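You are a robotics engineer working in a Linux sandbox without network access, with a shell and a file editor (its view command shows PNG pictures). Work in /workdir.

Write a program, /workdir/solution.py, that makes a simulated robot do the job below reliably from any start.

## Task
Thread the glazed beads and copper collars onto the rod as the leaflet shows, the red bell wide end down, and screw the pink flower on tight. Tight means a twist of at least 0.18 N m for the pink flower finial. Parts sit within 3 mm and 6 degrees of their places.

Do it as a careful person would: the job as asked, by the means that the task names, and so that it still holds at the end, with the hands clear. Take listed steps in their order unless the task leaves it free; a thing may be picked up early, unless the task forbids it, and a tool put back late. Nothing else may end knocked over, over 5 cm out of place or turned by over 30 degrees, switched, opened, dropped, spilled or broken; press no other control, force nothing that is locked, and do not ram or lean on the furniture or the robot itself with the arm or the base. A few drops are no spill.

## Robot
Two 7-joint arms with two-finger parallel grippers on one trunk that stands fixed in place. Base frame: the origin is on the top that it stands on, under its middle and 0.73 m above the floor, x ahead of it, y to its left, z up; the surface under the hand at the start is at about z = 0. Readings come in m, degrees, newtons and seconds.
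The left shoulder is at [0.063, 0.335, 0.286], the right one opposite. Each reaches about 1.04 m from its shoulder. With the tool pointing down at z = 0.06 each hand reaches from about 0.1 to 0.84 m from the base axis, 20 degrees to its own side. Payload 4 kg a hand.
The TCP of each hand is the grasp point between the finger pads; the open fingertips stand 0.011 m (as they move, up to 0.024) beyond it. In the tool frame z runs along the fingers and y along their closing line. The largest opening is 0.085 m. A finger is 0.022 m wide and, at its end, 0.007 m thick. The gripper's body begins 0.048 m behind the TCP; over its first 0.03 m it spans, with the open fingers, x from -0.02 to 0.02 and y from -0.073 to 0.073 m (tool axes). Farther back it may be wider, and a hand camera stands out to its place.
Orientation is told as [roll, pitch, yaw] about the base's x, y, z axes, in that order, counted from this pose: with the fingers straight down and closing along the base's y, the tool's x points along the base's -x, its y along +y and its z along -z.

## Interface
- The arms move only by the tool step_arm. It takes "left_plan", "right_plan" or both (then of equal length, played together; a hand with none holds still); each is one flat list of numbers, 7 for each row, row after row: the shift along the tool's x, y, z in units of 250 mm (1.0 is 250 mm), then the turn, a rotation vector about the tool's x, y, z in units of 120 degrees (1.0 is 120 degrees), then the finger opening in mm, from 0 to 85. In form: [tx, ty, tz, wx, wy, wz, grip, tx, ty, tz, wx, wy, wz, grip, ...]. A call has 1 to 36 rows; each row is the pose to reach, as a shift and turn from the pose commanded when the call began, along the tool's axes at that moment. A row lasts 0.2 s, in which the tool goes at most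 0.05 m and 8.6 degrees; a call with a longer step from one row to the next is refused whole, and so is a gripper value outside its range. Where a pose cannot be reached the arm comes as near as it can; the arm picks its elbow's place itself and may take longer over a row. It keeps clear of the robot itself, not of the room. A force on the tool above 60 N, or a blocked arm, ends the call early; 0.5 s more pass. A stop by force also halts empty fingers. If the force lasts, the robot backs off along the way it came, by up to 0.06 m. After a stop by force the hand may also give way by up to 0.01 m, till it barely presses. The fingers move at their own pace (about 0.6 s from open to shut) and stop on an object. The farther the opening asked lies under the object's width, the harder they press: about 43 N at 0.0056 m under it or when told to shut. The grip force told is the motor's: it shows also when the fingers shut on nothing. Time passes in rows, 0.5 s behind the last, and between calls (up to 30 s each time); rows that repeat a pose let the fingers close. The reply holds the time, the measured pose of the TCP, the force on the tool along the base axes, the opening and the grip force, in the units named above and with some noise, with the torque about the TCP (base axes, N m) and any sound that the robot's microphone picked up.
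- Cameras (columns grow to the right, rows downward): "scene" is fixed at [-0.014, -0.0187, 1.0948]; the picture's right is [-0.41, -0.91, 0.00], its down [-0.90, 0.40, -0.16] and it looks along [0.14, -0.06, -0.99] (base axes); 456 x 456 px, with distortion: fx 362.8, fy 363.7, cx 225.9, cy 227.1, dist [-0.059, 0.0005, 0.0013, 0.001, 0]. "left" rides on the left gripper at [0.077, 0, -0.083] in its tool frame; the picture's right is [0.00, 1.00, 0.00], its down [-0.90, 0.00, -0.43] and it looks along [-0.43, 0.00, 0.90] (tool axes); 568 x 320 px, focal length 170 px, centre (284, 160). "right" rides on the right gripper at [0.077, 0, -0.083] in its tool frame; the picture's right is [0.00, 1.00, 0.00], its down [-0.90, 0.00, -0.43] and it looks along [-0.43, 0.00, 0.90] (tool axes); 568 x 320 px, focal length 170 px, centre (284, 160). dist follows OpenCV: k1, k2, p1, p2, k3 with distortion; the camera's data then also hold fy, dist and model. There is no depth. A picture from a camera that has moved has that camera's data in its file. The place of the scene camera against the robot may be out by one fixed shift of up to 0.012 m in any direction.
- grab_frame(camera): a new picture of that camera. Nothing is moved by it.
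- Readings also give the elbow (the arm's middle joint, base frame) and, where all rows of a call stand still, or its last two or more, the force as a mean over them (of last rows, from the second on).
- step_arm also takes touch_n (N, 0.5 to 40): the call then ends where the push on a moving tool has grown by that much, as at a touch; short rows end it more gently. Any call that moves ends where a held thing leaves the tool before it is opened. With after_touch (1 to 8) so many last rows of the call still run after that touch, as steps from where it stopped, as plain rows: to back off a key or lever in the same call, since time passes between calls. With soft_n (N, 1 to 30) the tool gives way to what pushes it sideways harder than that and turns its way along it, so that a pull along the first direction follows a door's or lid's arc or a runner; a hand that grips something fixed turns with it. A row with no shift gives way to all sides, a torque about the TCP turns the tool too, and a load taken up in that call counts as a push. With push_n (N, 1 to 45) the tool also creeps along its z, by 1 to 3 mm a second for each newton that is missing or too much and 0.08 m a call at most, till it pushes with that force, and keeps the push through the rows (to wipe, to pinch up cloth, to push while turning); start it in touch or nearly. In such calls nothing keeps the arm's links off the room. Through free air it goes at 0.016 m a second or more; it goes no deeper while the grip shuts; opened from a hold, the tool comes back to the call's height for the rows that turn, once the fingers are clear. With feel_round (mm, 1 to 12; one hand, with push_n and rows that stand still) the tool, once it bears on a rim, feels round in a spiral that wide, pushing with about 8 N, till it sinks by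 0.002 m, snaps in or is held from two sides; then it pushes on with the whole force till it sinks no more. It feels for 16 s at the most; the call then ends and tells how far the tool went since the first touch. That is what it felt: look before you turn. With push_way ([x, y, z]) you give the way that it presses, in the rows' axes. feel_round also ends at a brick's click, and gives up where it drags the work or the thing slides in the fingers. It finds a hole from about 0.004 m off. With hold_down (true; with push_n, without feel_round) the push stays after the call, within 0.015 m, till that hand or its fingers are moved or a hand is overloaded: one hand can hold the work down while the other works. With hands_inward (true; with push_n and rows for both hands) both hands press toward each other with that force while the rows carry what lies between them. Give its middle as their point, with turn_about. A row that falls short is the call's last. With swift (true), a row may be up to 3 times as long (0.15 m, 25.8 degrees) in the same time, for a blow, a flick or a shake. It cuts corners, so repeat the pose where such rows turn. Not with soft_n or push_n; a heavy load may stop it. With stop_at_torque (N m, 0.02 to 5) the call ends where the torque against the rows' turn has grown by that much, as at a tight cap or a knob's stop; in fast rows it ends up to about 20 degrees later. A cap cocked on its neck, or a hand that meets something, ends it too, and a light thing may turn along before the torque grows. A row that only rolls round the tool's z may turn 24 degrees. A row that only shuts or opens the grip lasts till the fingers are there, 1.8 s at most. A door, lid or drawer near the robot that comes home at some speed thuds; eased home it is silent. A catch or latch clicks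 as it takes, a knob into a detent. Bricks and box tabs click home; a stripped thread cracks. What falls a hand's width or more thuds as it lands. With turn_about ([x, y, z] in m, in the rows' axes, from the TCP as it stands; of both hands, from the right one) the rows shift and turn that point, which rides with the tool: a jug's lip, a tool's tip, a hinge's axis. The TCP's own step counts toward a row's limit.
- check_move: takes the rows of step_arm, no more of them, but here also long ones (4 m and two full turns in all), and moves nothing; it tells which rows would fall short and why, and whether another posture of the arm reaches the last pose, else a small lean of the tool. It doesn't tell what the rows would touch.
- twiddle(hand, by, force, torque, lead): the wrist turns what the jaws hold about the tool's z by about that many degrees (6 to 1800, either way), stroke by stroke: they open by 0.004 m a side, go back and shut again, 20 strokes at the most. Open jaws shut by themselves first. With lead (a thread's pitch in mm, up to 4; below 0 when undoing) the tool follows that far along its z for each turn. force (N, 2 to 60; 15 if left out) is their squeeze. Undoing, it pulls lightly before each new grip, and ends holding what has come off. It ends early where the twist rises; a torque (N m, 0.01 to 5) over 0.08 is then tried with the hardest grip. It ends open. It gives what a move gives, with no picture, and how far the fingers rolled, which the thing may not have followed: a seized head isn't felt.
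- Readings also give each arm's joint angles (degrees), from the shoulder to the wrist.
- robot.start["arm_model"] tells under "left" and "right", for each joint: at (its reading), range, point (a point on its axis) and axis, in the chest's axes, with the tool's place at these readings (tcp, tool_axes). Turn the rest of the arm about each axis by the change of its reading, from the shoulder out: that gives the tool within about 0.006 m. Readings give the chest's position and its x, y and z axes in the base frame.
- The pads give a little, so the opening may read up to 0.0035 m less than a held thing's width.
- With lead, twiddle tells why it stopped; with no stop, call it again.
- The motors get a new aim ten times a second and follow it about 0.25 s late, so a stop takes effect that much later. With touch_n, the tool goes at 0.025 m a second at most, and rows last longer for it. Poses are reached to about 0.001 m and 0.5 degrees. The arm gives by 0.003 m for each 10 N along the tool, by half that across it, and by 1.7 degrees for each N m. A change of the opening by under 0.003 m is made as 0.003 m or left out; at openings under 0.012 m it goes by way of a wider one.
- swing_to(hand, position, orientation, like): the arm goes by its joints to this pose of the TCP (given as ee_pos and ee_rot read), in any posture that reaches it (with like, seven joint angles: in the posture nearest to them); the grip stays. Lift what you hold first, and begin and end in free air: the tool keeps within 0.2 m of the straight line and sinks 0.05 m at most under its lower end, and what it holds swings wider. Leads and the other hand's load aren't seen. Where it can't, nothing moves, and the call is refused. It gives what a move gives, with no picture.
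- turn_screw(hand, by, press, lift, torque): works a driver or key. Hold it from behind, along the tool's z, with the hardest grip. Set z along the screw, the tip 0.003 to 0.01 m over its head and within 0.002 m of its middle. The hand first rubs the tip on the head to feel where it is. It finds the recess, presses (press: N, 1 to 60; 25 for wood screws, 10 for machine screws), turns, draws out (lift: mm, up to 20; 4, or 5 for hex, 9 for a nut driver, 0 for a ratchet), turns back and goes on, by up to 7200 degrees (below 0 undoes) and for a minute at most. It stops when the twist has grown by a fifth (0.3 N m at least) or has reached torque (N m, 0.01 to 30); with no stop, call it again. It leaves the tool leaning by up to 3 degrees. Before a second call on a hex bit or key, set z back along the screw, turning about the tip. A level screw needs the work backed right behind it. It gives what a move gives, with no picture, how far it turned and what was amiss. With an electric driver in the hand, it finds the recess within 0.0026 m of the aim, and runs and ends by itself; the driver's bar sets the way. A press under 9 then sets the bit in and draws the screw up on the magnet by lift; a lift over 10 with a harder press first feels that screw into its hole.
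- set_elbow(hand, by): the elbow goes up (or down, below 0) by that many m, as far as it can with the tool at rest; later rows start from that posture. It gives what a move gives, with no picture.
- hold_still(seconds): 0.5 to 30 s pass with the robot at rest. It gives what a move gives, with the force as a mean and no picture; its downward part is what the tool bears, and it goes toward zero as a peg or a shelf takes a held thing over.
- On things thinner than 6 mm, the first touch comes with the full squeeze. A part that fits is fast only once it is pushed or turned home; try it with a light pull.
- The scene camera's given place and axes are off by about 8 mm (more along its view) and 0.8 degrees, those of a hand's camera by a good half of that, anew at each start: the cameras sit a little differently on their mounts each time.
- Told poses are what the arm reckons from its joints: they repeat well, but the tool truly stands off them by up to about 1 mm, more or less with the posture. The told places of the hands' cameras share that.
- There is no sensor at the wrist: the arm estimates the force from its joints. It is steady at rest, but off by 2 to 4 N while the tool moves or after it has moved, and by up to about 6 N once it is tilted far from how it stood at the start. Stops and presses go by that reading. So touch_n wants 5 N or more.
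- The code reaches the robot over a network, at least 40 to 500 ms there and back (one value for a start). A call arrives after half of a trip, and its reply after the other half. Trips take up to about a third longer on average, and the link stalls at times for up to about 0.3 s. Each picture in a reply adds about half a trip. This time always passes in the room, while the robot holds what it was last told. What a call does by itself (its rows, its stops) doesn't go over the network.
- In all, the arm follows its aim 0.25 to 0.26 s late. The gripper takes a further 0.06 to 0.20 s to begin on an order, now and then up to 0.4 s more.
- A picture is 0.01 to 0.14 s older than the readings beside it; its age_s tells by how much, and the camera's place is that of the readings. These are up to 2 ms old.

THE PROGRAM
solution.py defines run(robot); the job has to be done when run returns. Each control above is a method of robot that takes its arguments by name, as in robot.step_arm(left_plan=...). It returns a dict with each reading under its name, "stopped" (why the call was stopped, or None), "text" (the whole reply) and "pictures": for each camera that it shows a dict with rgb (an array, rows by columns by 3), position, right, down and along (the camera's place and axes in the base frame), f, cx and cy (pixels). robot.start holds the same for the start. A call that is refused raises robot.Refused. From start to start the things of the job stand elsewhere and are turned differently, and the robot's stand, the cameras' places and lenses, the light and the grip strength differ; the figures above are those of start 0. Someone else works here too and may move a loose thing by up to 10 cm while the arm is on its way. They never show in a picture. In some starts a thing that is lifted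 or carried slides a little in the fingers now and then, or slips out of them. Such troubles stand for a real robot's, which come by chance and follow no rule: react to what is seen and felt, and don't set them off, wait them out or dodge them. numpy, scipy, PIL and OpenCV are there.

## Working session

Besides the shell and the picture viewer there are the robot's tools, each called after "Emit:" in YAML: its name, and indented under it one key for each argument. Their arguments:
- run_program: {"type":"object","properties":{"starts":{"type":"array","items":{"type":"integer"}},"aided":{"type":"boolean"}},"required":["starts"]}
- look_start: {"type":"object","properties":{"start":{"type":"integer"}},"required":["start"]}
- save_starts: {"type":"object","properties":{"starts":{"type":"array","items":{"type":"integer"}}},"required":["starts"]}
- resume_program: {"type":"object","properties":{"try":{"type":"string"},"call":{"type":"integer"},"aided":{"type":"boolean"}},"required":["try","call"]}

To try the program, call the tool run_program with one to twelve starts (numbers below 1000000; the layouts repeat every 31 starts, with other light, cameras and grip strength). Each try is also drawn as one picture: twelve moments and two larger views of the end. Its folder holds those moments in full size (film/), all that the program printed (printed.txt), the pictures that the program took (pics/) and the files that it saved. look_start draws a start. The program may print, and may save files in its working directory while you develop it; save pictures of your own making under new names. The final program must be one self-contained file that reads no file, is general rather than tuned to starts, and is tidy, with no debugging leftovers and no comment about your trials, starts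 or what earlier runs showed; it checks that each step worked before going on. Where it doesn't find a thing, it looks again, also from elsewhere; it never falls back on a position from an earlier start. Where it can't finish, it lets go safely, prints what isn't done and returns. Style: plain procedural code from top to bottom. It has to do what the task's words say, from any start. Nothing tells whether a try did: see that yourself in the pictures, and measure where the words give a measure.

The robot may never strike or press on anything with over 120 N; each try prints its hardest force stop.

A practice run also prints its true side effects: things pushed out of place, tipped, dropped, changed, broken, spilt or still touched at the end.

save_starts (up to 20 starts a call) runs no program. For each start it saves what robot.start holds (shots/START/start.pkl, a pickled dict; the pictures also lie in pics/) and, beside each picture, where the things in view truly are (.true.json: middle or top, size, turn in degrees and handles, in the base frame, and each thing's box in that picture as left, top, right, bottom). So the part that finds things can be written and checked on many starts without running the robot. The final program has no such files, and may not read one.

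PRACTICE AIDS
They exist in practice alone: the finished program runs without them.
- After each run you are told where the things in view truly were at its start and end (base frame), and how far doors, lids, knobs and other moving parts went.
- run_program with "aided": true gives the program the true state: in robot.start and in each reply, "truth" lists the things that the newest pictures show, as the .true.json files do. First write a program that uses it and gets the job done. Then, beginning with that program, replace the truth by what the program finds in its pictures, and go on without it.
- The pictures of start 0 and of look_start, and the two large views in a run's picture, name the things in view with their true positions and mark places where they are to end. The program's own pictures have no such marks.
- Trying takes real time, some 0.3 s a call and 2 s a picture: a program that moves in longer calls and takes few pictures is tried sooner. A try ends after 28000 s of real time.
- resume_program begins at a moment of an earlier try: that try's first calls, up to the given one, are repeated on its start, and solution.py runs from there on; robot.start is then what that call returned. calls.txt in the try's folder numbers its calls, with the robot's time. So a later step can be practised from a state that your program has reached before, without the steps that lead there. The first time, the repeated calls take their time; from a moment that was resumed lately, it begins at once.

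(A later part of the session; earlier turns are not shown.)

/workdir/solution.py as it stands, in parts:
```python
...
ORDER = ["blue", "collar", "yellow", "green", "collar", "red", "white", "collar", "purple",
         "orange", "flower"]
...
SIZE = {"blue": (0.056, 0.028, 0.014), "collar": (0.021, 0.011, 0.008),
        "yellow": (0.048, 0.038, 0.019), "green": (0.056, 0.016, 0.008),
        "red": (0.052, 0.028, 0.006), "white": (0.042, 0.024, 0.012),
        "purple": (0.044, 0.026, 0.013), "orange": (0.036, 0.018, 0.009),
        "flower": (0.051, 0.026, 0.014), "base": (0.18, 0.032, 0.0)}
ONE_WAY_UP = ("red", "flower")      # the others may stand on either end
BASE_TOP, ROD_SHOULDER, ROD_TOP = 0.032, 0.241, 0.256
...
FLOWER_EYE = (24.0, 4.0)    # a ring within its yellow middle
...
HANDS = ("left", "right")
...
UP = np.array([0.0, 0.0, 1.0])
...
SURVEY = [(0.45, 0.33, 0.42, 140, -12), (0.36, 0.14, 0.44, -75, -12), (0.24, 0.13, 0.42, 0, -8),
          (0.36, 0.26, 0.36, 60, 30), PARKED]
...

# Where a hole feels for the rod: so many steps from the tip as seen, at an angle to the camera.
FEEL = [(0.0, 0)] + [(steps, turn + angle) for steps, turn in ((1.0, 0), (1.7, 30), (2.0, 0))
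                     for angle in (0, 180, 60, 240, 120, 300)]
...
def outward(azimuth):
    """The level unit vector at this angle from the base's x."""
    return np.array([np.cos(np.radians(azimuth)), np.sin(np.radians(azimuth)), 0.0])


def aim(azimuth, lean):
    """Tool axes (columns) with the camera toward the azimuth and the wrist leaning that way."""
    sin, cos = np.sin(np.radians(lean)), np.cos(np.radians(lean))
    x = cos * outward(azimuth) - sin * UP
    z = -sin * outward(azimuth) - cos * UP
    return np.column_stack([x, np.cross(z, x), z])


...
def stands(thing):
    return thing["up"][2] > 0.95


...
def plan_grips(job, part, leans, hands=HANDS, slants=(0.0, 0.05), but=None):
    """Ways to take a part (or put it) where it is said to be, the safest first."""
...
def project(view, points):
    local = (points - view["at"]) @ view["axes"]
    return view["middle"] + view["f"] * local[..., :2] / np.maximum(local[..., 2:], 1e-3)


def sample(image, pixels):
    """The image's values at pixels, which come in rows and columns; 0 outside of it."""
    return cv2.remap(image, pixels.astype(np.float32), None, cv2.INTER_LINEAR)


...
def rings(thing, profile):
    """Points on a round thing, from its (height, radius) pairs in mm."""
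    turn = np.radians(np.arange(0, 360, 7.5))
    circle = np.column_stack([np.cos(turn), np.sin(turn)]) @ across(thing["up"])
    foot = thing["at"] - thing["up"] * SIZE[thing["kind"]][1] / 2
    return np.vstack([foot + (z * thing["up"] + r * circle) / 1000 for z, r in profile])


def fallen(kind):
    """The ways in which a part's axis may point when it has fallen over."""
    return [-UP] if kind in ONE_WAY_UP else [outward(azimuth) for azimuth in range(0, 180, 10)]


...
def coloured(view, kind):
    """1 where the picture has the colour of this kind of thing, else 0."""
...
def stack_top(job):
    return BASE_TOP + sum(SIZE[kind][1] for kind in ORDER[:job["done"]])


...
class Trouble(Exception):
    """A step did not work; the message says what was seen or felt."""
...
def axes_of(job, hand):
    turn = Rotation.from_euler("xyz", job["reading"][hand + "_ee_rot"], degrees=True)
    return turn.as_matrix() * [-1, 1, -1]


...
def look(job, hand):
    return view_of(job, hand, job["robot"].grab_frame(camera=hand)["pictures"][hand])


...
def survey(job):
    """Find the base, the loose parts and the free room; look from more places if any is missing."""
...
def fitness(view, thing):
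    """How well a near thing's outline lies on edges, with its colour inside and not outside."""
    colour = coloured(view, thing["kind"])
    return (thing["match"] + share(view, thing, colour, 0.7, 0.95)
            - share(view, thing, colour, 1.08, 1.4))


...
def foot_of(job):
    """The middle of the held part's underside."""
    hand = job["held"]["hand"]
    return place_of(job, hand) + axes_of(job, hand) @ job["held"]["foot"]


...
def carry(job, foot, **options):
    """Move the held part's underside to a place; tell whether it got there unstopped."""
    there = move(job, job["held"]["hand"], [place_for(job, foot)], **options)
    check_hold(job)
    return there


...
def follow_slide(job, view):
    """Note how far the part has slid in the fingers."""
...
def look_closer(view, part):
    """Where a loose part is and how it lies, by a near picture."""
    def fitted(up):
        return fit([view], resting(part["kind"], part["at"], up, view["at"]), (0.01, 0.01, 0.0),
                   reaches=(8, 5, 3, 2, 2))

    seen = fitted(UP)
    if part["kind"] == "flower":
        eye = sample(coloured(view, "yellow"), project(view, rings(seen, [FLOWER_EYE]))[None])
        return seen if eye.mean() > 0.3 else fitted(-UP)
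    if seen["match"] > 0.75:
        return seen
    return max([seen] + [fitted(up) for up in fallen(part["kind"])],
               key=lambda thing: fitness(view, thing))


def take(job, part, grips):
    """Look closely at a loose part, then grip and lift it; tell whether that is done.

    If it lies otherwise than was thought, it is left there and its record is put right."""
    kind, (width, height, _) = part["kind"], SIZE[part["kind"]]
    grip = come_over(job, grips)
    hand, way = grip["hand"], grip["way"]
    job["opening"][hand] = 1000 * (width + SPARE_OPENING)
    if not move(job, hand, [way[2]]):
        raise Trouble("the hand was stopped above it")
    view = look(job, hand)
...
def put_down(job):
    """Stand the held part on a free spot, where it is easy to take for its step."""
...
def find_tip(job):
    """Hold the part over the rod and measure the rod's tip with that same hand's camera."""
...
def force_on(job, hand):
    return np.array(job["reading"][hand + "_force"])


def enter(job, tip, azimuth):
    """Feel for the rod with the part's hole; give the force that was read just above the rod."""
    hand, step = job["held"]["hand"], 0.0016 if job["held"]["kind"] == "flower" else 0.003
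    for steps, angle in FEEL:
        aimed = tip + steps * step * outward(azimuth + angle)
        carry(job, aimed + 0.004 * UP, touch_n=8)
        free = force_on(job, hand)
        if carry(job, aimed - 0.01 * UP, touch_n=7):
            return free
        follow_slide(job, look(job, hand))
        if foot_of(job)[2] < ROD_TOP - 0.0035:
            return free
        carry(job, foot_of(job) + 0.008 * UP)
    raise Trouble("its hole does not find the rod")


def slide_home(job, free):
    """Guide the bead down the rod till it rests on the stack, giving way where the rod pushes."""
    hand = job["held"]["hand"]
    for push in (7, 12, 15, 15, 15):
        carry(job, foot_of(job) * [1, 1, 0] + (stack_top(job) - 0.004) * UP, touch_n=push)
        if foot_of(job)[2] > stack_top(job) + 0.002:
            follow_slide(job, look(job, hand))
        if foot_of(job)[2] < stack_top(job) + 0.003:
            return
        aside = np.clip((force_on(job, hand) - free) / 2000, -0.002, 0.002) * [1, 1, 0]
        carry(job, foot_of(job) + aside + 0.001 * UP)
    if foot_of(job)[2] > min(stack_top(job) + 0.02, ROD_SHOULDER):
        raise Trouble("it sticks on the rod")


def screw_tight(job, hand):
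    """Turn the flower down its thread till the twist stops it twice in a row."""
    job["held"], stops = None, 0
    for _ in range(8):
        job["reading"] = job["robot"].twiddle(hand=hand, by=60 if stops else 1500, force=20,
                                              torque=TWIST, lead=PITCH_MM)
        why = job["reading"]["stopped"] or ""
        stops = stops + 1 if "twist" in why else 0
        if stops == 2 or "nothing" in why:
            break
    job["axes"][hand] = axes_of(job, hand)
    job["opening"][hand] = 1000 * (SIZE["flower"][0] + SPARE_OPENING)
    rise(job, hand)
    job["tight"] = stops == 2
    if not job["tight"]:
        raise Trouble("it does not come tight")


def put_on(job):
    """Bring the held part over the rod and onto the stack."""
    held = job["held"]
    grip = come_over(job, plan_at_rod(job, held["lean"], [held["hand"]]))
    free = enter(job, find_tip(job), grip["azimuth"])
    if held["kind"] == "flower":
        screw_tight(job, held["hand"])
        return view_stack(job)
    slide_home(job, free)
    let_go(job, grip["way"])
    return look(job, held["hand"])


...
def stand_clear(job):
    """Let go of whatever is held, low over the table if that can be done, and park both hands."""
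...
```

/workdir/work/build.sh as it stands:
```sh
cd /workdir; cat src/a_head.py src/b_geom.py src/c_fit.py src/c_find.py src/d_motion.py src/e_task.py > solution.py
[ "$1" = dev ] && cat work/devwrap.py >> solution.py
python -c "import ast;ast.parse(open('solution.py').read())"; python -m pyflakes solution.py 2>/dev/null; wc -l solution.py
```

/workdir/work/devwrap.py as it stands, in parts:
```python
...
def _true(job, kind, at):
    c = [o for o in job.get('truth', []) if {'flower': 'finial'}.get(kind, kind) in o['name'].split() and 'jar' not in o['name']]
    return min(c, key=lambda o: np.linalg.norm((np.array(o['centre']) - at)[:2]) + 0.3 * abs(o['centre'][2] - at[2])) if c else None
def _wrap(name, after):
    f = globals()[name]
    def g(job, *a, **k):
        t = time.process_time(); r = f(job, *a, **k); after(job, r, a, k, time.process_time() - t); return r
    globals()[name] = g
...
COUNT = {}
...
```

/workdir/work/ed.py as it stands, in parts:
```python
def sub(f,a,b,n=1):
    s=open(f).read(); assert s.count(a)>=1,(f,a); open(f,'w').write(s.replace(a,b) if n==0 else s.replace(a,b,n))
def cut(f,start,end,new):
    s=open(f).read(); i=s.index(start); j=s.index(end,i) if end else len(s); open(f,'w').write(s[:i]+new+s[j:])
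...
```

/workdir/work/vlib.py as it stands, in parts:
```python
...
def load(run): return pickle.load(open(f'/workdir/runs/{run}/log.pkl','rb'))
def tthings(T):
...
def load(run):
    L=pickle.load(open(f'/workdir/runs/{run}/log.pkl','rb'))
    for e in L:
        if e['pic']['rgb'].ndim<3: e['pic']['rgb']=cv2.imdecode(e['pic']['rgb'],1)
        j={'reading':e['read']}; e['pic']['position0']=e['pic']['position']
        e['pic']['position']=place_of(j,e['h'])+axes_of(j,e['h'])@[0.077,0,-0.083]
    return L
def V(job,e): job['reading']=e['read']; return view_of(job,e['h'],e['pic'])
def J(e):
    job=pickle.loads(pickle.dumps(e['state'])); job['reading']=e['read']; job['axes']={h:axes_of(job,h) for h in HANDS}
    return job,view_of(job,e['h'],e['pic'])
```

View /workdir/work/a.png

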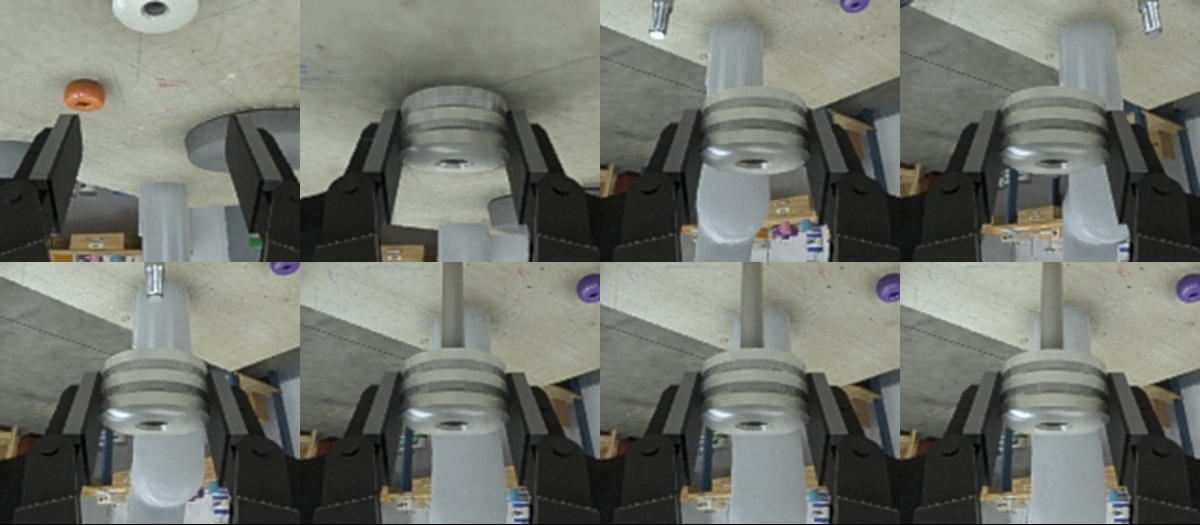

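```bash
cd /workdir; cat work/ed.py; cat work/scramble.py; cat work/sv.py
```

```text
def sub(f,a,b,n=1):
    s=open(f).read(); assert s.count(a)>=1,(f,a); open(f,'w').write(s.replace(a,b) if n==0 else s.replace(a,b,n))
def cut(f,start,end,new):
    s=open(f).read(); i=s.index(start); j=s.index(end,i) if end else len(s); open(f,'w').write(s[:i]+new+s[j:])
H,G,F,C,D,E=['/workdir/src/'+n+'.py' for n in 'a_head b_geom c_fit c_find d_motion e_task'.split()]


# ======== scrambler: lays the parts on their sides, then looks at them
def _run(robot):
    job = {"robot": robot, "reading": robot.start, "held": None, "done": 0, "tight": False, "calibrated": False,
           "mount": {hand: np.zeros(6) for hand in HANDS}, "opening": {hand: 85.0 for hand in HANDS}}
    job["axes"] = {hand: axes_of(job, hand) for hand in HANDS}
    survey(job)
    global LEANS
    laid = []
    kinds = SETS[int(abs(robot.start['left_ee_pos'][0]) * 1e4) % 1]
    for kind in kinds:
        try:
            part = [p for p in job["parts"] if p["kind"] == kind][0]
            if not take(job, part, plan_grips(job, part, [42])): print('not taken'); continue
            held = job["held"]; w, h, _ = SIZE[kind]
            held["lean"] = -58 if kind in ONE_WAY_UP else -48
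            mid = held["foot"] + aim(0, 42).T @ (h / 2 * UP)
            held["foot"] = mid - aim(0, held["lean"]).T @ (w / 2 * UP)
            put_down(job)
            hand = held["hand"]; look(job, hand); part = job["parts"][-1]
            print('LAID', kind, part["at"], 'axis', job["axes"][hand] @ aim(0, 42).T @ UP, _true(job, kind, part["at"]))
            laid.append(part)
        except Trouble as t:
            print('trouble', kind, t); survey(job)
            if job["held"]: put_down(job)
    for part in laid:
        for g in (plan_grips(job, part, [lean_for(part["kind"])])[:1], plan_grips(job, part, [-50])[:1]):
            try:
                grip = come_over(job, g); job["opening"][grip["hand"]] = min(85, 1000 * (SIZE[part["kind"]][0] + SPARE_OPENING))
                move(job, grip["hand"], [grip["way"][2] + 0.01 * UP]); job["done"] = ORDER.index(part["kind"]); hover(job, grip["hand"])
            except Trouble as t: print('trouble', t)
    job["done"] = 0
    look_round(job, SURVEY)
    stand_clear(job)
def hover(job, hand): look(job, hand)
SETS = [["collar", "red", "flower", "white", "yellow", "purple", "orange", "blue"]]
exec(open('/workdir/work/vlib.py').read())
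import sys
ims=[]
for run in sys.argv[1:] or RUNS:
    job={'mount':{h:np.zeros(6) for h in HANDS},'done':0,'held':None,'calibrated':False}
    L=[e for e in load(run) if e['tag'] in('survey','look_round')][:10]; TT=[o for e in L for o in e['truth']]; T=tthings(TT)
    def look_round(job,poses): return [V(job,e) for e in L] if poses is SURVEY else print('SEARCH') or []
    t=time.time(); survey(job); t1=time.time()
    err=[min([np.linalg.norm(p['at']-t['at']) for t in T if t['kind']==p['kind']]+[1]) for p in job['parts']+[job['base']]]
    c=[(lambda g:g[0]['cost'] if g else 99)(plan_grips(job,p,[lean_for(p['kind'])])) for p in job['parts']]
    print(run,'%.1f'%(t1-t),len(job['parts']),'%.1f'%(1000*max(err)),np.array(c).round(1))
    im=np.zeros(MAP_SHAPE+(3,),np.uint8); im[job['edge']>0]=(60,90,0); im[job['room']<0,2]=200
    tr=truth_room(TT)<0; im[tr^ndimage.binary_erosion(tr)]=(255,255,0)
    for t in job['parts']+[job['base']]: c=map_cells(t['at']); cv2.circle(im,(int(c[1]),int(c[0])),int(SIZE[t['kind']][0]/0.01),(255,255,255),1)
    im=im[::-1,::-1].copy(); cv2.putText(im,run,(2,12),0,.45,(255,255,255),1); ims.append(im)
mont(ims,4 if len(ims)>6 else 3,'/workdir/work/a.png')
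```

```bash
cd /workdir; cp -r src work/src_v1; python - <<'E'
exec(open('work/ed.py').read())
sub(F,'''    return [-UP] if kind in ONE_WAY_UP else [outward(azimuth) for azimuth in range(0, 180, 10)]''',
'''    sides = [outward(azimuth) for azimuth in range(0, 360, 10)]
    return [-UP] + sides if kind in ONE_WAY_UP else sides[:18]''')
cut(E,'''    seen = fitted(UP)
''','''

def take(''','''    standing = [fitted(UP)]
    if part["kind"] == "flower":
        eye = project(view, rings(standing[0], [FLOWER_EYE]))[None]
        if sample(coloured(view, "yellow"), eye).mean() > 0.3:
            return standing[0]
        standing = []
    elif standing[0]["match"] > 0.75:
        return standing[0]
    return max(standing + [fitted(up) for up in fallen(part["kind"])],
               key=lambda thing: fitness(view, thing))
''')
cut(E,'def enter(','def screw_tight(','''def feel_past(job, edge, azimuth, step):
    """Feel round an edge of the rod with the part's hole; give the force read just above it."""
    hand = job["held"]["hand"]
    for steps, angle in FEEL:
        aimed = edge + steps * step * outward(azimuth + angle)
        carry(job, aimed + 0.004 * UP, touch_n=8)
        free = force_on(job, hand)
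        if carry(job, aimed - 0.01 * UP, touch_n=7):
            return free
        follow_slide(job, look(job, hand))
        if foot_of(job)[2] < edge[2] - 0.0035:
            return free
        carry(job, foot_of(job) + 0.008 * UP)
    raise Trouble("its hole does not find the rod")


def slide_home(job, free, azimuth):
    """Guide the bead down the rod till it rests on the stack, giving way where the rod pushes.

    If it stays caught on the shoulder under the thread, it feels its way past that."""
    hand = job["held"]["hand"]
    for push in (7, 12, 15, 15, 15):
        carry(job, foot_of(job) * [1, 1, 0] + (stack_top(job) - 0.004) * UP, touch_n=push)
        if foot_of(job)[2] > stack_top(job) + 0.002:
            follow_slide(job, look(job, hand))
        if foot_of(job)[2] < stack_top(job) + 0.003:
            return
        aside = np.clip((force_on(job, hand) - free) / 2000, -0.002, 0.002) * [1, 1, 0]
        carry(job, foot_of(job) + aside + 0.001 * UP)
        if push > 7 and foot_of(job)[2] > ROD_SHOULDER - 0.002:
            feel_past(job, foot_of(job) * [1, 1, 0] + ROD_SHOULDER * UP, azimuth, 0.0012)
    if foot_of(job)[2] > min(stack_top(job) + 0.02, ROD_SHOULDER):
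        raise Trouble("it sticks on the rod")


''')
sub(E,'''    free = enter(job, find_tip(job), grip["azimuth"])
''','''    step = 0.0016 if held["kind"] == "flower" else 0.003
    free = feel_past(job, find_tip(job), grip["azimuth"], step)
''')
sub(E,'slide_home(job, free)\n    let_go','slide_home(job, free, grip["azimuth"])\n    let_go')
sub(H,'# Where a hole feels for the rod: so many steps from the tip as seen, at an angle to the camera.','# Where a hole feels for the rod: so many steps from the first aim, at an angle to the camera.')
E
sh work/build.sh; cat work/vlib.py | head -40; sed -n '/scrambl/,$p' runs/019_start2/solution.py | head -40
```

```text
1165 solution.py
import pickle,glob,time,os
for f in ['src/a_head.py','work/vconst.py','src/b_geom.py','src/c_fit.py','src/c_find.py','src/d_motion.py','src/e_task.py','work/truthjob.py']:
    if os.path.exists('/workdir/'+f): exec(open('/workdir/'+f).read())
np.set_printoptions(precision=2,suppress=True,linewidth=200)
def load(run): return pickle.load(open(f'/workdir/runs/{run}/log.pkl','rb'))
def tthings(T):
    out=[]
    for o in T:
        k=kind_of(o['name'])
        if k: out.append(dict(kind=k,at=np.array(o['centre']),up=UP,tilt=o['tilt']))
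        elif 'base' in o['name']: out.append(dict(kind='base',at=np.array(o['centre'][:2]+[0.016]),up=UP,bare=0.05,tilt=o['tilt']))
    for t in out:
        if t['kind']!='base' and t['at'][2]<SIZE[t['kind']][1]/2+0.001: t['at'][2]=SIZE[t['kind']][1]/2
    return out
def draw(view,things,S=5,R=45,centre=None,extra=None):
    c=project(view,things[0]['at']) if centre is None else centre
    M=np.float32([[S,0,S*R-S*c[0]],[0,S,S*R-S*c[1]]])
    im=cv2.warpAffine(view['rgb'][...,::-1].astype(np.uint8),M,(2*R*S,2*R*S),flags=cv2.INTER_CUBIC)
    for t in things:
        p,n=outline(view,t)
        for q in project(view,p)@M[:,:2].T+M[:,2]: cv2.circle(im,(int(q[0]*8),int(q[1]*8)),8,(0,255,0),-1,cv2.LINE_AA,3)
    if extra: cv2.putText(im,extra,(3,12),0,.45,(255,0,255),1)
    return im
def mont(ims,cols,out):
    ims=list(ims)
    while len(ims)%cols: ims.append(np.zeros_like(ims[0]))
    cv2.imwrite(out,np.vstack([np.hstack(ims[k:k+cols]) for k in range(0,len(ims),cols)]))
RUNS=['007_start%d'%s for s in (0,2,16,19,21,28)]
def load(run):
    L=pickle.load(open(f'/workdir/runs/{run}/log.pkl','rb'))
    for e in L:
        if e['pic']['rgb'].ndim<3: e['pic']['rgb']=cv2.imdecode(e['pic']['rgb'],1)
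        j={'reading':e['read']}; e['pic']['position0']=e['pic']['position']
        e['pic']['position']=place_of(j,e['h'])+axes_of(j,e['h'])@[0.077,0,-0.083]
    return L
def V(job,e): job['reading']=e['read']; return view_of(job,e['h'],e['pic'])
def J(e):
    job=pickle.loads(pickle.dumps(e['state'])); job['reading']=e['read']; job['axes']={h:axes_of(job,h) for h in HANDS}
    return job,view_of(job,e['h'],e['pic'])
```

```bash
cd /workdir; cat > work/t.py <<'E'
exec(open('/workdir/work/vlib.py').read())
import sys
for run in sorted(os.path.basename(d) for d in glob.glob('/workdir/runs/020_*'))[int(sys.argv[1])::4]:
    job={'mount':{h:np.zeros(6) for h in HANDS},'done':0,'held':None,'calibrated':False}
    LL=load(run); L=[e for e in LL if e['tag']=='look_round'][:10]; T=tthings([o for e in L for o in e['truth']])
    def look_round(job,poses): return [V(job,e) for e in L] if poses is SURVEY else print('SEARCH') or []
    t=time.process_time(); survey(job); t1=time.process_time()
    err=[min([np.linalg.norm(p['at']-t['at']) for t in T if t['kind']==p['kind']]+[1]) for p in job['parts']+[job['base']]]
    near=[]
    for e in LL:
        if e['tag']=='take' and e['kind'] in ONE_WAY_UP and not e['state']['held']:
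            j,v=J(e); p=[p for p in j['parts'] if p['kind']==e['kind']][0]; s=look_closer(v,p); near.append((s['kind'],stands(s),round(s['match'],2)))
    print(run,'%.1f'%(t1-t),len(job['parts']),'%.1f'%(1000*max(err)),[(p['kind'],p['up']) for p in job['parts'] if not stands(p)],near)
E
for i in 0 1 2 3; do OMP_NUM_THREADS=1 python work/t.py $i > work/o$i.txt 2>&1 & done; wait; cat work/o[0-3].txt | cut -c1-200
cat > work/scr2.py <<'E'


# ======== test: bell and flower laid on their sides; aim errors at the rod
_real = _run
def _run(robot):
    job = {"robot": robot, "reading": robot.start, "held": None, "done": 0, "tight": False, "calibrated": False,
           "mount": {hand: np.zeros(6) for hand in HANDS}, "opening": {hand: 85.0 for hand in HANDS}}
    job["axes"] = {hand: axes_of(job, hand) for hand in HANDS}
    survey(job)
    for kind in ("red", "flower"):
        try:
            part = [p for p in job["parts"] if p["kind"] == kind][0]
            if not take(job, part, plan_grips(job, part, [42])): print('not taken'); continue
            held = job["held"]; w, h, _ = SIZE[kind]
            held["lean"] = -48
            mid = held["foot"] + aim(0, 42).T @ (h / 2 * UP)
            held["foot"] = mid - aim(0, held["lean"]).T @ (w / 2 * UP)
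            put_down(job)
            look(job, held["hand"]); part = job["parts"][-1]
            print('LAID', kind, _true(job, kind, part["at"]))
        except Trouble as t:
            print('trouble', kind, t); survey(job)
            if job["held"]: put_down(job)
    stand_clear(job); COUNT.clear()
    robot.start = job["reading"]
    _real(robot)
_ft = find_tip; _rng = np.random.default_rng(5)
def find_tip(job):
    return _ft(job) + (job["held"]["kind"] != "flower") * 0.0013 * outward(_rng.uniform(0, 360))
_wrap('feel_past', lambda job, r, a, k, t: print('FELT', ORDER[job['done']], 'step', a[2], 'off', (1000 * (foot_of(job) - a[0])).round(1)))
E
sh work/build.sh dev; cat work/scr2.py >> solution.py
```

```text
020_start62 28.3 11 1.6 [] [('red', np.True_, np.float32(0.97)), ('flower', np.True_, np.float32(0.64))]
020_start83 28.2 11 1.7 [] [('red', np.True_, np.float32(0.91)), ('flower', np.True_, np.float32(0.62))]
020_start88 26.8 11 1.8 [] [('red', np.True_, np.float32(0.85)), ('flower', np.True_, np.float32(0.57))]
020_start78 26.9 11 2.2 [] [('red', np.True_, np.float32(0.86)), ('flower', np.True_, np.float32(0.62))]
020_start84 26.8 11 1.9 [] [('red', np.True_, np.float32(0.97)), ('flower', np.True_, np.float32(0.65))]
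020_start89 31.3 11 2.1 [] [('red', np.True_, np.float32(0.94)), ('flower', np.True_, np.float32(0.59))]
020_start80 31.2 11 1.9 [] [('red', np.True_, np.float32(0.94)), ('flower', np.True_, np.float32(0.64))]
020_start85 27.5 11 1.0 [] [('red', np.True_, np.float32(1.0)), ('flower', np.True_, np.float32(0.64)), ('flower', np.True_, np.float32(0.67))]
020_start90 29.2 11 1.3 [] [('red', np.True_, np.float32(0.89)), ('flower', np.True_, np.float32(0.68))]
020_start81 28.2 11 2.4 [] [('red', np.True_, np.float32(0.9)), ('flower', np.True_, np.float32(0.66))]
020_start86 27.8 11 0.7 [] [('red', np.True_, np.float32(0.88)), ('flower', np.True_, np.float32(0.66))]
020_start91 27.7 11 1.9 [] [('red', np.True_, np.float32(0.82)), ('flower', np.True_, np.float32(0.66))]
1229 solution.py
```

Emit:
run_program:
  starts: [0,2,9,11]
  aided: true

```text
start 0: the program ran to its end; ended at 1378 s after 527 calls; force stops 0; side effects: none; picture: runs/029_start0/film.png
truly, at the start (base frame, m): blue fluted bead middle [0.134, -0.063, 0.014], turned 145.0 degrees; copper collar middle [0.357, -0.592, 0.006], turned 58.0 degrees; yellow round bead middle [0.167, -0.316, 0.019], turned 52.0 degrees; green flat bead middle [0.378, 0.037, 0.008], turned -175.0 degrees; red bell bead middle [0.41, -0.355, 0.014], turned 19.0 degrees; white grooved bead middle [0.189, 0.235, 0.012], turned 23.0 degrees; copper collar middle [0.269, -0.368, 0.006], turned -124.0 degrees; purple barrel bead middle [0.305, -0.505, 0.013], turned -36.0 degrees; orange small bead middle [0.256, 0.062, 0.009], turned 12.0 degrees; pink flower finial middle [0.376, 0.163, 0.013], turned 114.0 degrees; totem leaflet middle [0.588, 0.111, 0.133], turned -86.0 degrees; glaze jar middle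 [0.645, -0.41, 0.053], turned -90.0 degrees; glaze jar middle [0.645, -0.525, 0.053], turned -104.0 degrees; glaze jar middle [0.63, -0.295, 0.053], turned -76.0 degrees; totem base middle [0.31, -0.195, 0.128], turned -90.0 degrees
truly, at the end (base frame, m): blue fluted bead middle [0.311, -0.195, 0.046], turned -68.0 degrees; yellow round bead middle [0.31, -0.195, 0.09], turned -14.0 degrees; green flat bead middle [0.311, -0.195, 0.117], turned -20.0 degrees; red bell bead middle [0.311, -0.194, 0.15], turned 100.0 degrees; white grooved bead middle [0.31, -0.195, 0.176], turned -163.0 degrees; purple barrel bead middle [0.311, -0.194, 0.211], turned 29.0 degrees; orange small bead middle [0.311, -0.195, 0.233], turned 7.0 degrees; pink flower finial middle [0.311, -0.195, 0.255], turned -133.0 degrees
.....................................................................................................................................................................................................................................................................................................................................................................................................................................................................................................................................................................................................................................................................................................................................................................................................................................................................................................................................................................................................................................................................................................................................................................................................................................................................................................................................................................................................................................................................................................................................................................................................................................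..............................................................................................................................................................................................................................................................................................................................................................................................................................................................................................................................................................................................................................................................................................................................................................................................................................................................................................................................................................

start 2: the program ran to its end; ended at 1196 s after 461 calls; force stops 0; side effects: none; picture: runs/029_start2/film.png
truly, at the start (base frame, m): blue fluted bead middle [0.408, 0.031, 0.014], turned -2.0 degrees; copper collar middle [0.172, 0.207, 0.006], turned 9.0 degrees; yellow round bead middle [0.155, -0.141, 0.019], turned -158.0 degrees; green flat bead middle [0.474, 0.292, 0.008], turned -91.0 degrees; copper collar middle [0.059, 0.1, 0.006], turned -69.0 degrees; red bell bead middle [0.009, 0.195, 0.014], turned -8.0 degrees; white grooved bead middle [0.624, 0.327, 0.012], turned 79.0 degrees; copper collar middle [0.189, 0.259, 0.006], turned 169.0 degrees; purple barrel bead middle [0.192, 0.047, 0.013], turned -167.0 degrees; orange small bead middle [0.475, 0.412, 0.009], turned 133.0 degrees; pink flower finial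 middle [0.312, 0.334, 0.013], turned -76.0 degrees; glaze jar middle [0.449, -0.159, 0.053], turned -121.0 degrees; glaze jar middle [0.378, -0.251, 0.053], turned -135.0 degrees; totem base middle [0.293, 0.138, 0.128], turned -135.0 degrees; glaze jar middle [0.297, -0.332, 0.053], turned -149.0 degrees; totem leaflet middle [0.708, 0.15, 0.133], turned -133.0 degrees
truly, at the end (base frame, m): blue fluted bead middle [0.293, 0.137, 0.046], turned 164.0 degrees; yellow round bead middle [0.293, 0.138, 0.09], turned -124.0 degrees; green flat bead middle [0.293, 0.139, 0.117], turned -149.0 degrees; red bell bead middle [0.293, 0.138, 0.15], turned 177.0 degrees; white grooved bead middle [0.293, 0.138, 0.176], turned 29.0 degrees; purple barrel bead middle [0.294, 0.137, 0.212], turned 3.0 degrees; orange small bead middle [0.294, 0.138, 0.233], turned 82.0 degrees; pink flower finial middle [0.293, 0.138, 0.255], turned 178.0 degrees
................................................................................................................................................................................................................................................................................................................................................................................................................................................................................................................................................................................................................................................................................................................................................................................................................................................................................................................................................................................................................................................................................................................................................................................................................................................................................................................................................................................................................................................................................................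...................................................................................................................................................................................................................................................................................................................................................................................................................................................................................................................................................................................................................................................................................................................................................................................................................................................................................................................................................................................................................................................................................................

start 9: the program ran to its end; ended at 1311 s after 488 calls; force stops 0; side effects: none; picture: runs/029_start9/film.png
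truly, at the start (base frame, m): blue fluted bead middle [0.402, 0.247, 0.014], turned 66.0 degrees; copper collar middle [0.504, -0.388, 0.006], turned 38.0 degrees; yellow round bead middle [0.245, -0.271, 0.019], turned 94.0 degrees; copper collar middle [0.332, -0.411, 0.006], turned 109.0 degrees; red bell bead middle [0.358, -0.251, 0.014], turned -150.0 degrees; white grooved bead middle [0.325, 0.19, 0.012], turned 171.0 degrees; copper collar middle [0.435, -0.363, 0.006], turned 27.0 degrees; purple barrel bead middle [0.256, -0.398, 0.013], turned 39.0 degrees; orange small bead middle [0.211, 0.109, 0.009], turned 116.0 degrees; pink flower finial middle [0.343, 0.356, 0.013], turned 175.0 degrees; totem leaflet middle [0.604, 0.169, 0.133], turned -89.0 degrees; glaze jar middle [0.645, -0.31, 0.053], turned -90.0 degrees; glaze jar middle [0.63, -0.195, 0.053], turned -76.0 degrees; glaze jar middle [0.645, -0.425, 0.053], turned -104.0 degrees; totem base middle [0.31, -0.095, 0.128], turned -90.0 degrees
truly, at the end (base frame, m): blue fluted bead middle [0.31, -0.096, 0.046], turned 35.0 degrees; yellow round bead middle [0.309, -0.096, 0.09], turned 121.0 degrees; green flat bead middle [0.31, -0.095, 0.117], turned -82.0 degrees; red bell bead middle [0.311, -0.095, 0.15], turned -135.0 degrees; white grooved bead middle [0.309, -0.096, 0.176], turned 149.0 degrees; purple barrel bead middle [0.31, -0.096, 0.211], turned 8.0 degrees; orange small bead middle [0.311, -0.096, 0.233], turned 93.0 degrees; pink flower finial middle [0.31, -0.096, 0.255], turned 139.0 degrees
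................................................................................................................................................................................................................................................................................................................................................................................................................................................................................................................................................................................................................................................................................................................................................................................................................................................................................................................................................................................................................................................................................................................................................................................................................................................................................................................................................................................................................................................................................................................................................................................................................................................................................................................................................................................................................................................................................................................................................................................................................................................................................................................................................................................................................................................................................................................................................................................................................................................................................................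...................................................................................................

start 11: the program ran to its end; ended at 1296 s after 501 calls; force stops 0; side effects: none; picture: runs/029_start11/film.png
truly, at the start (base frame, m): blue fluted bead middle [0.528, 0.037, 0.014], turned 106.0 degrees; copper collar middle [0.131, -0.116, 0.006], turned -116.0 degrees; yellow round bead middle [0.042, 0.102, 0.019], turned -41.0 degrees; green flat bead middle [0.355, -0.348, 0.008], turned -151.0 degrees; copper collar middle [0.13, -0.017, 0.006], turned -69.0 degrees; red bell bead middle [0.17, 0.247, 0.014], turned -83.0 degrees; white grooved bead middle [0.534, -0.214, 0.012], turned -145.0 degrees; copper collar middle [0.125, -0.2, 0.006], turned 131.0 degrees; purple barrel bead middle [0.218, 0.093, 0.013], turned 161.0 degrees; orange small bead middle [0.194, -0.191, 0.009], turned 134.0 degrees; pink flower finial middle [0.426, -0.239, 0.013], turned 168.0 degrees; totem leaflet middle [0.298, -0.514, 0.133], turned 135.0 degrees; totem base middle [0.279, -0.081, 0.128], turned 135.0 degrees
truly, at the end (base frame, m): blue fluted bead middle [0.278, -0.081, 0.046], turned 61.0 degrees; yellow round bead middle [0.278, -0.081, 0.09], turned 73.0 degrees; green flat bead middle [0.278, -0.08, 0.117], turned -96.0 degrees; red bell bead middle [0.278, -0.08, 0.15], turned -163.0 degrees; white grooved bead middle [0.277, -0.08, 0.176], turned 166.0 degrees; purple barrel bead middle [0.278, -0.08, 0.211], turned 135.0 degrees; orange small bead middle [0.277, -0.081, 0.233], turned 23.0 degrees; pink flower finial middle [0.278, -0.081, 0.255], turned 29.0 degrees; totem leaflet middle [0.298, -0.514, 0.133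], turned 135.0 degrees
........................................................................................................................................................................................................................................................................................................................................................................................................................................................................................................................................................................................................................................................................................................................................................................................................................................................................................................................................................................................................................................................................................................................................................................................................................................................................................................................................................................................................................................................................................................................................................................................................................................................................................................................................................................................................................................................................................................................................................................................................................................................................................................................................................................................................................................................................................................................................................................................................................................................................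...........................................................................................................................
```

```bash
cd /workdir; for d in runs/029_*; do echo "== $d"; grep -h "^step\|LAID\|trouble\|step 0.0012\|seen red\|seen flower\|totem is\|Not done\|Trace\|XXX\|askew [1-9]" $d/printed.txt | sed "s/'name.*'centre'//; s/'size.*'tilt'/tilt/; s/|.*//" | cut -c1-130; done; grep -h "step 0.003\|step 0.0016" runs/029_*/printed.txt | awk '{print}' | python -c "
import sys,re,numpy as np
A=np.array([[float(x) for x in re.findall(r'-?\d+\.?\d*',l.split('off')[1])] for l in sys.stdin]); print(len(A),(np.hypot(A[:,0],A[:,1])>1.5).sum())"
```

```text
== runs/029_start0
   seen red [ 0.4088 -0.3563  0.014 ] [ 0. -0.  1.] match 0.84
LAID red {: [0.468, -0.41, 0.014], tilt: 180, 'foot_top_z': [0.0, 0.028]}
   seen flower [0.3779 0.1635 0.013 ] [-0.  0.  1.] match 0.75
LAID flower {: [0.395, -0.063, 0.024], tilt: 90, 'foot_top_z': [-0.01, 0.057]}
step 1, blue: it is not in the fingers
FELT collar step 0.0012 off [ -0.1  -0.3 -10.1]
677 over az 260 lean 42->-72 askew 65 cost 6.6 
   seen red [ 0.4674 -0.411   0.014 ] [-0.  0. -1.] match 0.78
706 over az 90 lean -72->-58 askew 14 cost 2.9 
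   seen red [ 0.441  -0.3458  0.014 ] [-0.  0.  1.] match 0.27
step 6, red: it is not where it was seen
   seen red [ 0.4407 -0.354   0.014 ] [0. 0. 1.] match 0.94
FELT purple step 0.0012 off [ -1.1   0.2 -10.4]
FELT orange step 0.0012 off [ -0.4   0.7 -10.4]
   seen flower [ 0.3942 -0.0615  0.0255] [-0.6428  0.766  -0.    ] match 0.69
   seen flower [ 0.4   -0.021  0.013] [-0.  0.  1.] match 0.70
The totem is built and the flower is tight.
== runs/029_start11
   seen red [0.1703 0.2478 0.014 ] [-0. -0.  1.] match 0.97
LAID red {: [0.457, -0.079, 0.014], tilt: 180, 'foot_top_z': [0.0, 0.028]}
   seen flower [ 0.4268 -0.239   0.013 ] [-0.  0.  1.] match 0.69
LAID flower {: [0.445, 0.18, 0.024], tilt: 90, 'foot_top_z': [-0.01, 0.057]}
step 2, collar: it is not in the fingers
631 over az 260 lean 42->-72 askew 65 cost 6.6 
   seen red [ 0.4569 -0.079   0.014 ] [ 0.  0. -1.] match 0.80
649 over az 280 lean -72->-58 askew 14 cost 3.0 
   seen red [ 0.4403 -0.3253  0.026 ] [-0.6428 -0.766  -0.    ] match 0.19
step 6, red: it is not where it was seen
   seen red [ 0.4384 -0.3239  0.014 ] [-0. -0.  1.] match 0.95
   seen flower [0.4449 0.1775 0.0255] [-0.1736 -0.9848 -0.    ] match 0.68
   seen flower [0.3612 0.1421 0.013 ] [0. 0. 1.] match 0.60
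The totem is built and the flower is tight.
== runs/029_start2
   seen red [0.0091 0.195  0.014 ] [-0. -0.  1.] match 0.91
LAID red {: [0.3, -0.036, 0.014], tilt: 180, 'foot_top_z': [0.0, 0.028]}
   seen flower [0.3131 0.3346 0.013 ] [-0. -0.  1.] match 0.75
LAID flower {: [0.483, 0.179, 0.024], tilt: 90, 'foot_top_z': [-0.01, 0.057]}
FELT blue step 0.0012 off [ -0.3   0.1 -10.2]
568 over az 210 lean 42->-72 askew 66 cost 6.6 
   seen red [ 0.3019 -0.0362  0.014 ] [ 0.  0. -1.] match 0.70
592 over az 260 lean -72->-58 askew 14 cost 2.9 
   seen red [0.3641 0.3143 0.026 ] [-0.6428 -0.766  -0.    ] match 0.26
step 6, red: it is not where it was seen
   seen red [0.3671 0.3185 0.014 ] [-0. -0.  1.] match 0.94
   seen flower [0.4839 0.1806 0.0255] [ 0.1736  0.9848 -0.    ] match 0.70
   seen flower [0.5191 0.2583 0.013 ] [0. 0. 1.] match 0.58
The totem is built and the flower is tight.
== runs/029_start9
   seen red [ 0.3581 -0.2521  0.014 ] [-0. -0.  1.] match 0.95
LAID red {: [0.466, -0.193, 0.014], tilt: 180, 'foot_top_z': [0.0, 0.028]}
   seen flower [0.3441 0.357  0.013 ] [ 0. -0.  1.] match 0.64
LAID flower {: [0.487, -0.504, 0.024], tilt: 90, 'foot_top_z': [-0.01, 0.057]}
step 3, yellow: the fingers met something on the way to it
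642 over az 260 lean 42->-72 askew 65 cost 6.6 
   seen red [ 0.4655 -0.1937  0.014 ] [-0.  0. -1.] match 0.76
671 over az 100 lean -72->-58 askew 14 cost 2.9 
   seen red [ 0.3695 -0.2911  0.026 ] [-0.1736  0.9848  0.    ] match 0.36
step 6, red: it is not where it was seen
   seen red [ 0.3707 -0.3184  0.014 ] [-0. -0.  1.] match 0.91
   seen flower [ 0.4863 -0.5059  0.0255] [-0.5   -0.866 -0.   ] match 0.69
   seen flower [ 0.4813 -0.2227  0.013 ] [-0.  0.  1.] match 0.65
The totem is built and the flower is tight.
44 1
```

```bash
cd /workdir; sh work/build.sh; awk 'length>100' solution.py | wc -l; grep -c -i "truth\|pickle\|LOG\b" solution.py; diff work/final_v1.py solution.py; cp solution.py work/final_v2.py; md5sum solution.py
```

```text
1165 solution.py
0
0
98c98
< # Where a hole feels for the rod: so many steps from the tip as seen, at an angle to the camera.
---
> # Where a hole feels for the rod: so many steps from the first aim, at an angle to the camera.
384c384,385
<     return [-UP] if kind in ONE_WAY_UP else [outward(azimuth) for azimuth in range(0, 180, 10)]
---
>     sides = [outward(azimuth) for azimuth in range(0, 360, 10)]
>     return [-UP] + sides if kind in ONE_WAY_UP else sides[:18]
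882c883
<     seen = fitted(UP)
---
>     standing = [fitted(UP)]
884,888c885,891
<         eye = sample(coloured(view, "yellow"), project(view, rings(seen, [FLOWER_EYE]))[None])
<         return seen if eye.mean() > 0.3 else fitted(-UP)
<     if seen["match"] > 0.75:
<         return seen
<     return max([seen] + [fitted(up) for up in fallen(part["kind"])],
---
>         eye = project(view, rings(standing[0], [FLOWER_EYE]))[None]
>         if sample(coloured(view, "yellow"), eye).mean() > 0.3:
>             return standing[0]
>         standing = []
>     elif standing[0]["match"] > 0.75:
>         return standing[0]
>     return max(standing + [fitted(up) for up in fallen(part["kind"])],
1021,1023c1024,1026
< def enter(job, tip, azimuth):
<     """Feel for the rod with the part's hole; give the force that was read just above the rod."""
<     hand, step = job["held"]["hand"], 0.0016 if job["held"]["kind"] == "flower" else 0.003
---
> def feel_past(job, edge, azimuth, step):
>     """Feel round an edge of the rod with the part's hole; give the force read just above it."""
>     hand = job["held"]["hand"]
1025c1028
<         aimed = tip + steps * step * outward(azimuth + angle)
---
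>         aimed = edge + steps * step * outward(azimuth + angle)
1031c1034
<         if foot_of(job)[2] < ROD_TOP - 0.0035:
---
>         if foot_of(job)[2] < edge[2] - 0.0035:
1037,1038c1040,1043
< def slide_home(job, free):
<     """Guide the bead down the rod till it rests on the stack, giving way where the rod pushes."""
---
> def slide_home(job, free, azimuth):
>     """Guide the bead down the rod till it rests on the stack, giving way where the rod pushes.
> 
>     If it stays caught on the shoulder under the thread, it feels its way past that."""
1047a1053,1054
>         if push > 7 and foot_of(job)[2] > ROD_SHOULDER - 0.002:
>             feel_past(job, foot_of(job) * [1, 1, 0] + ROD_SHOULDER * UP, azimuth, 0.0012)
1074c1081,1082
<     free = enter(job, find_tip(job), grip["azimuth"])
---
>     step = 0.0016 if held["kind"] == "flower" else 0.003
>     free = feel_past(job, find_tip(job), grip["azimuth"], step)
1078c1086
<     slide_home(job, free)
---
>     slide_home(job, free, grip["azimuth"])
e3924e0bf5c86ab991cac49c455e2974  solution.py
```

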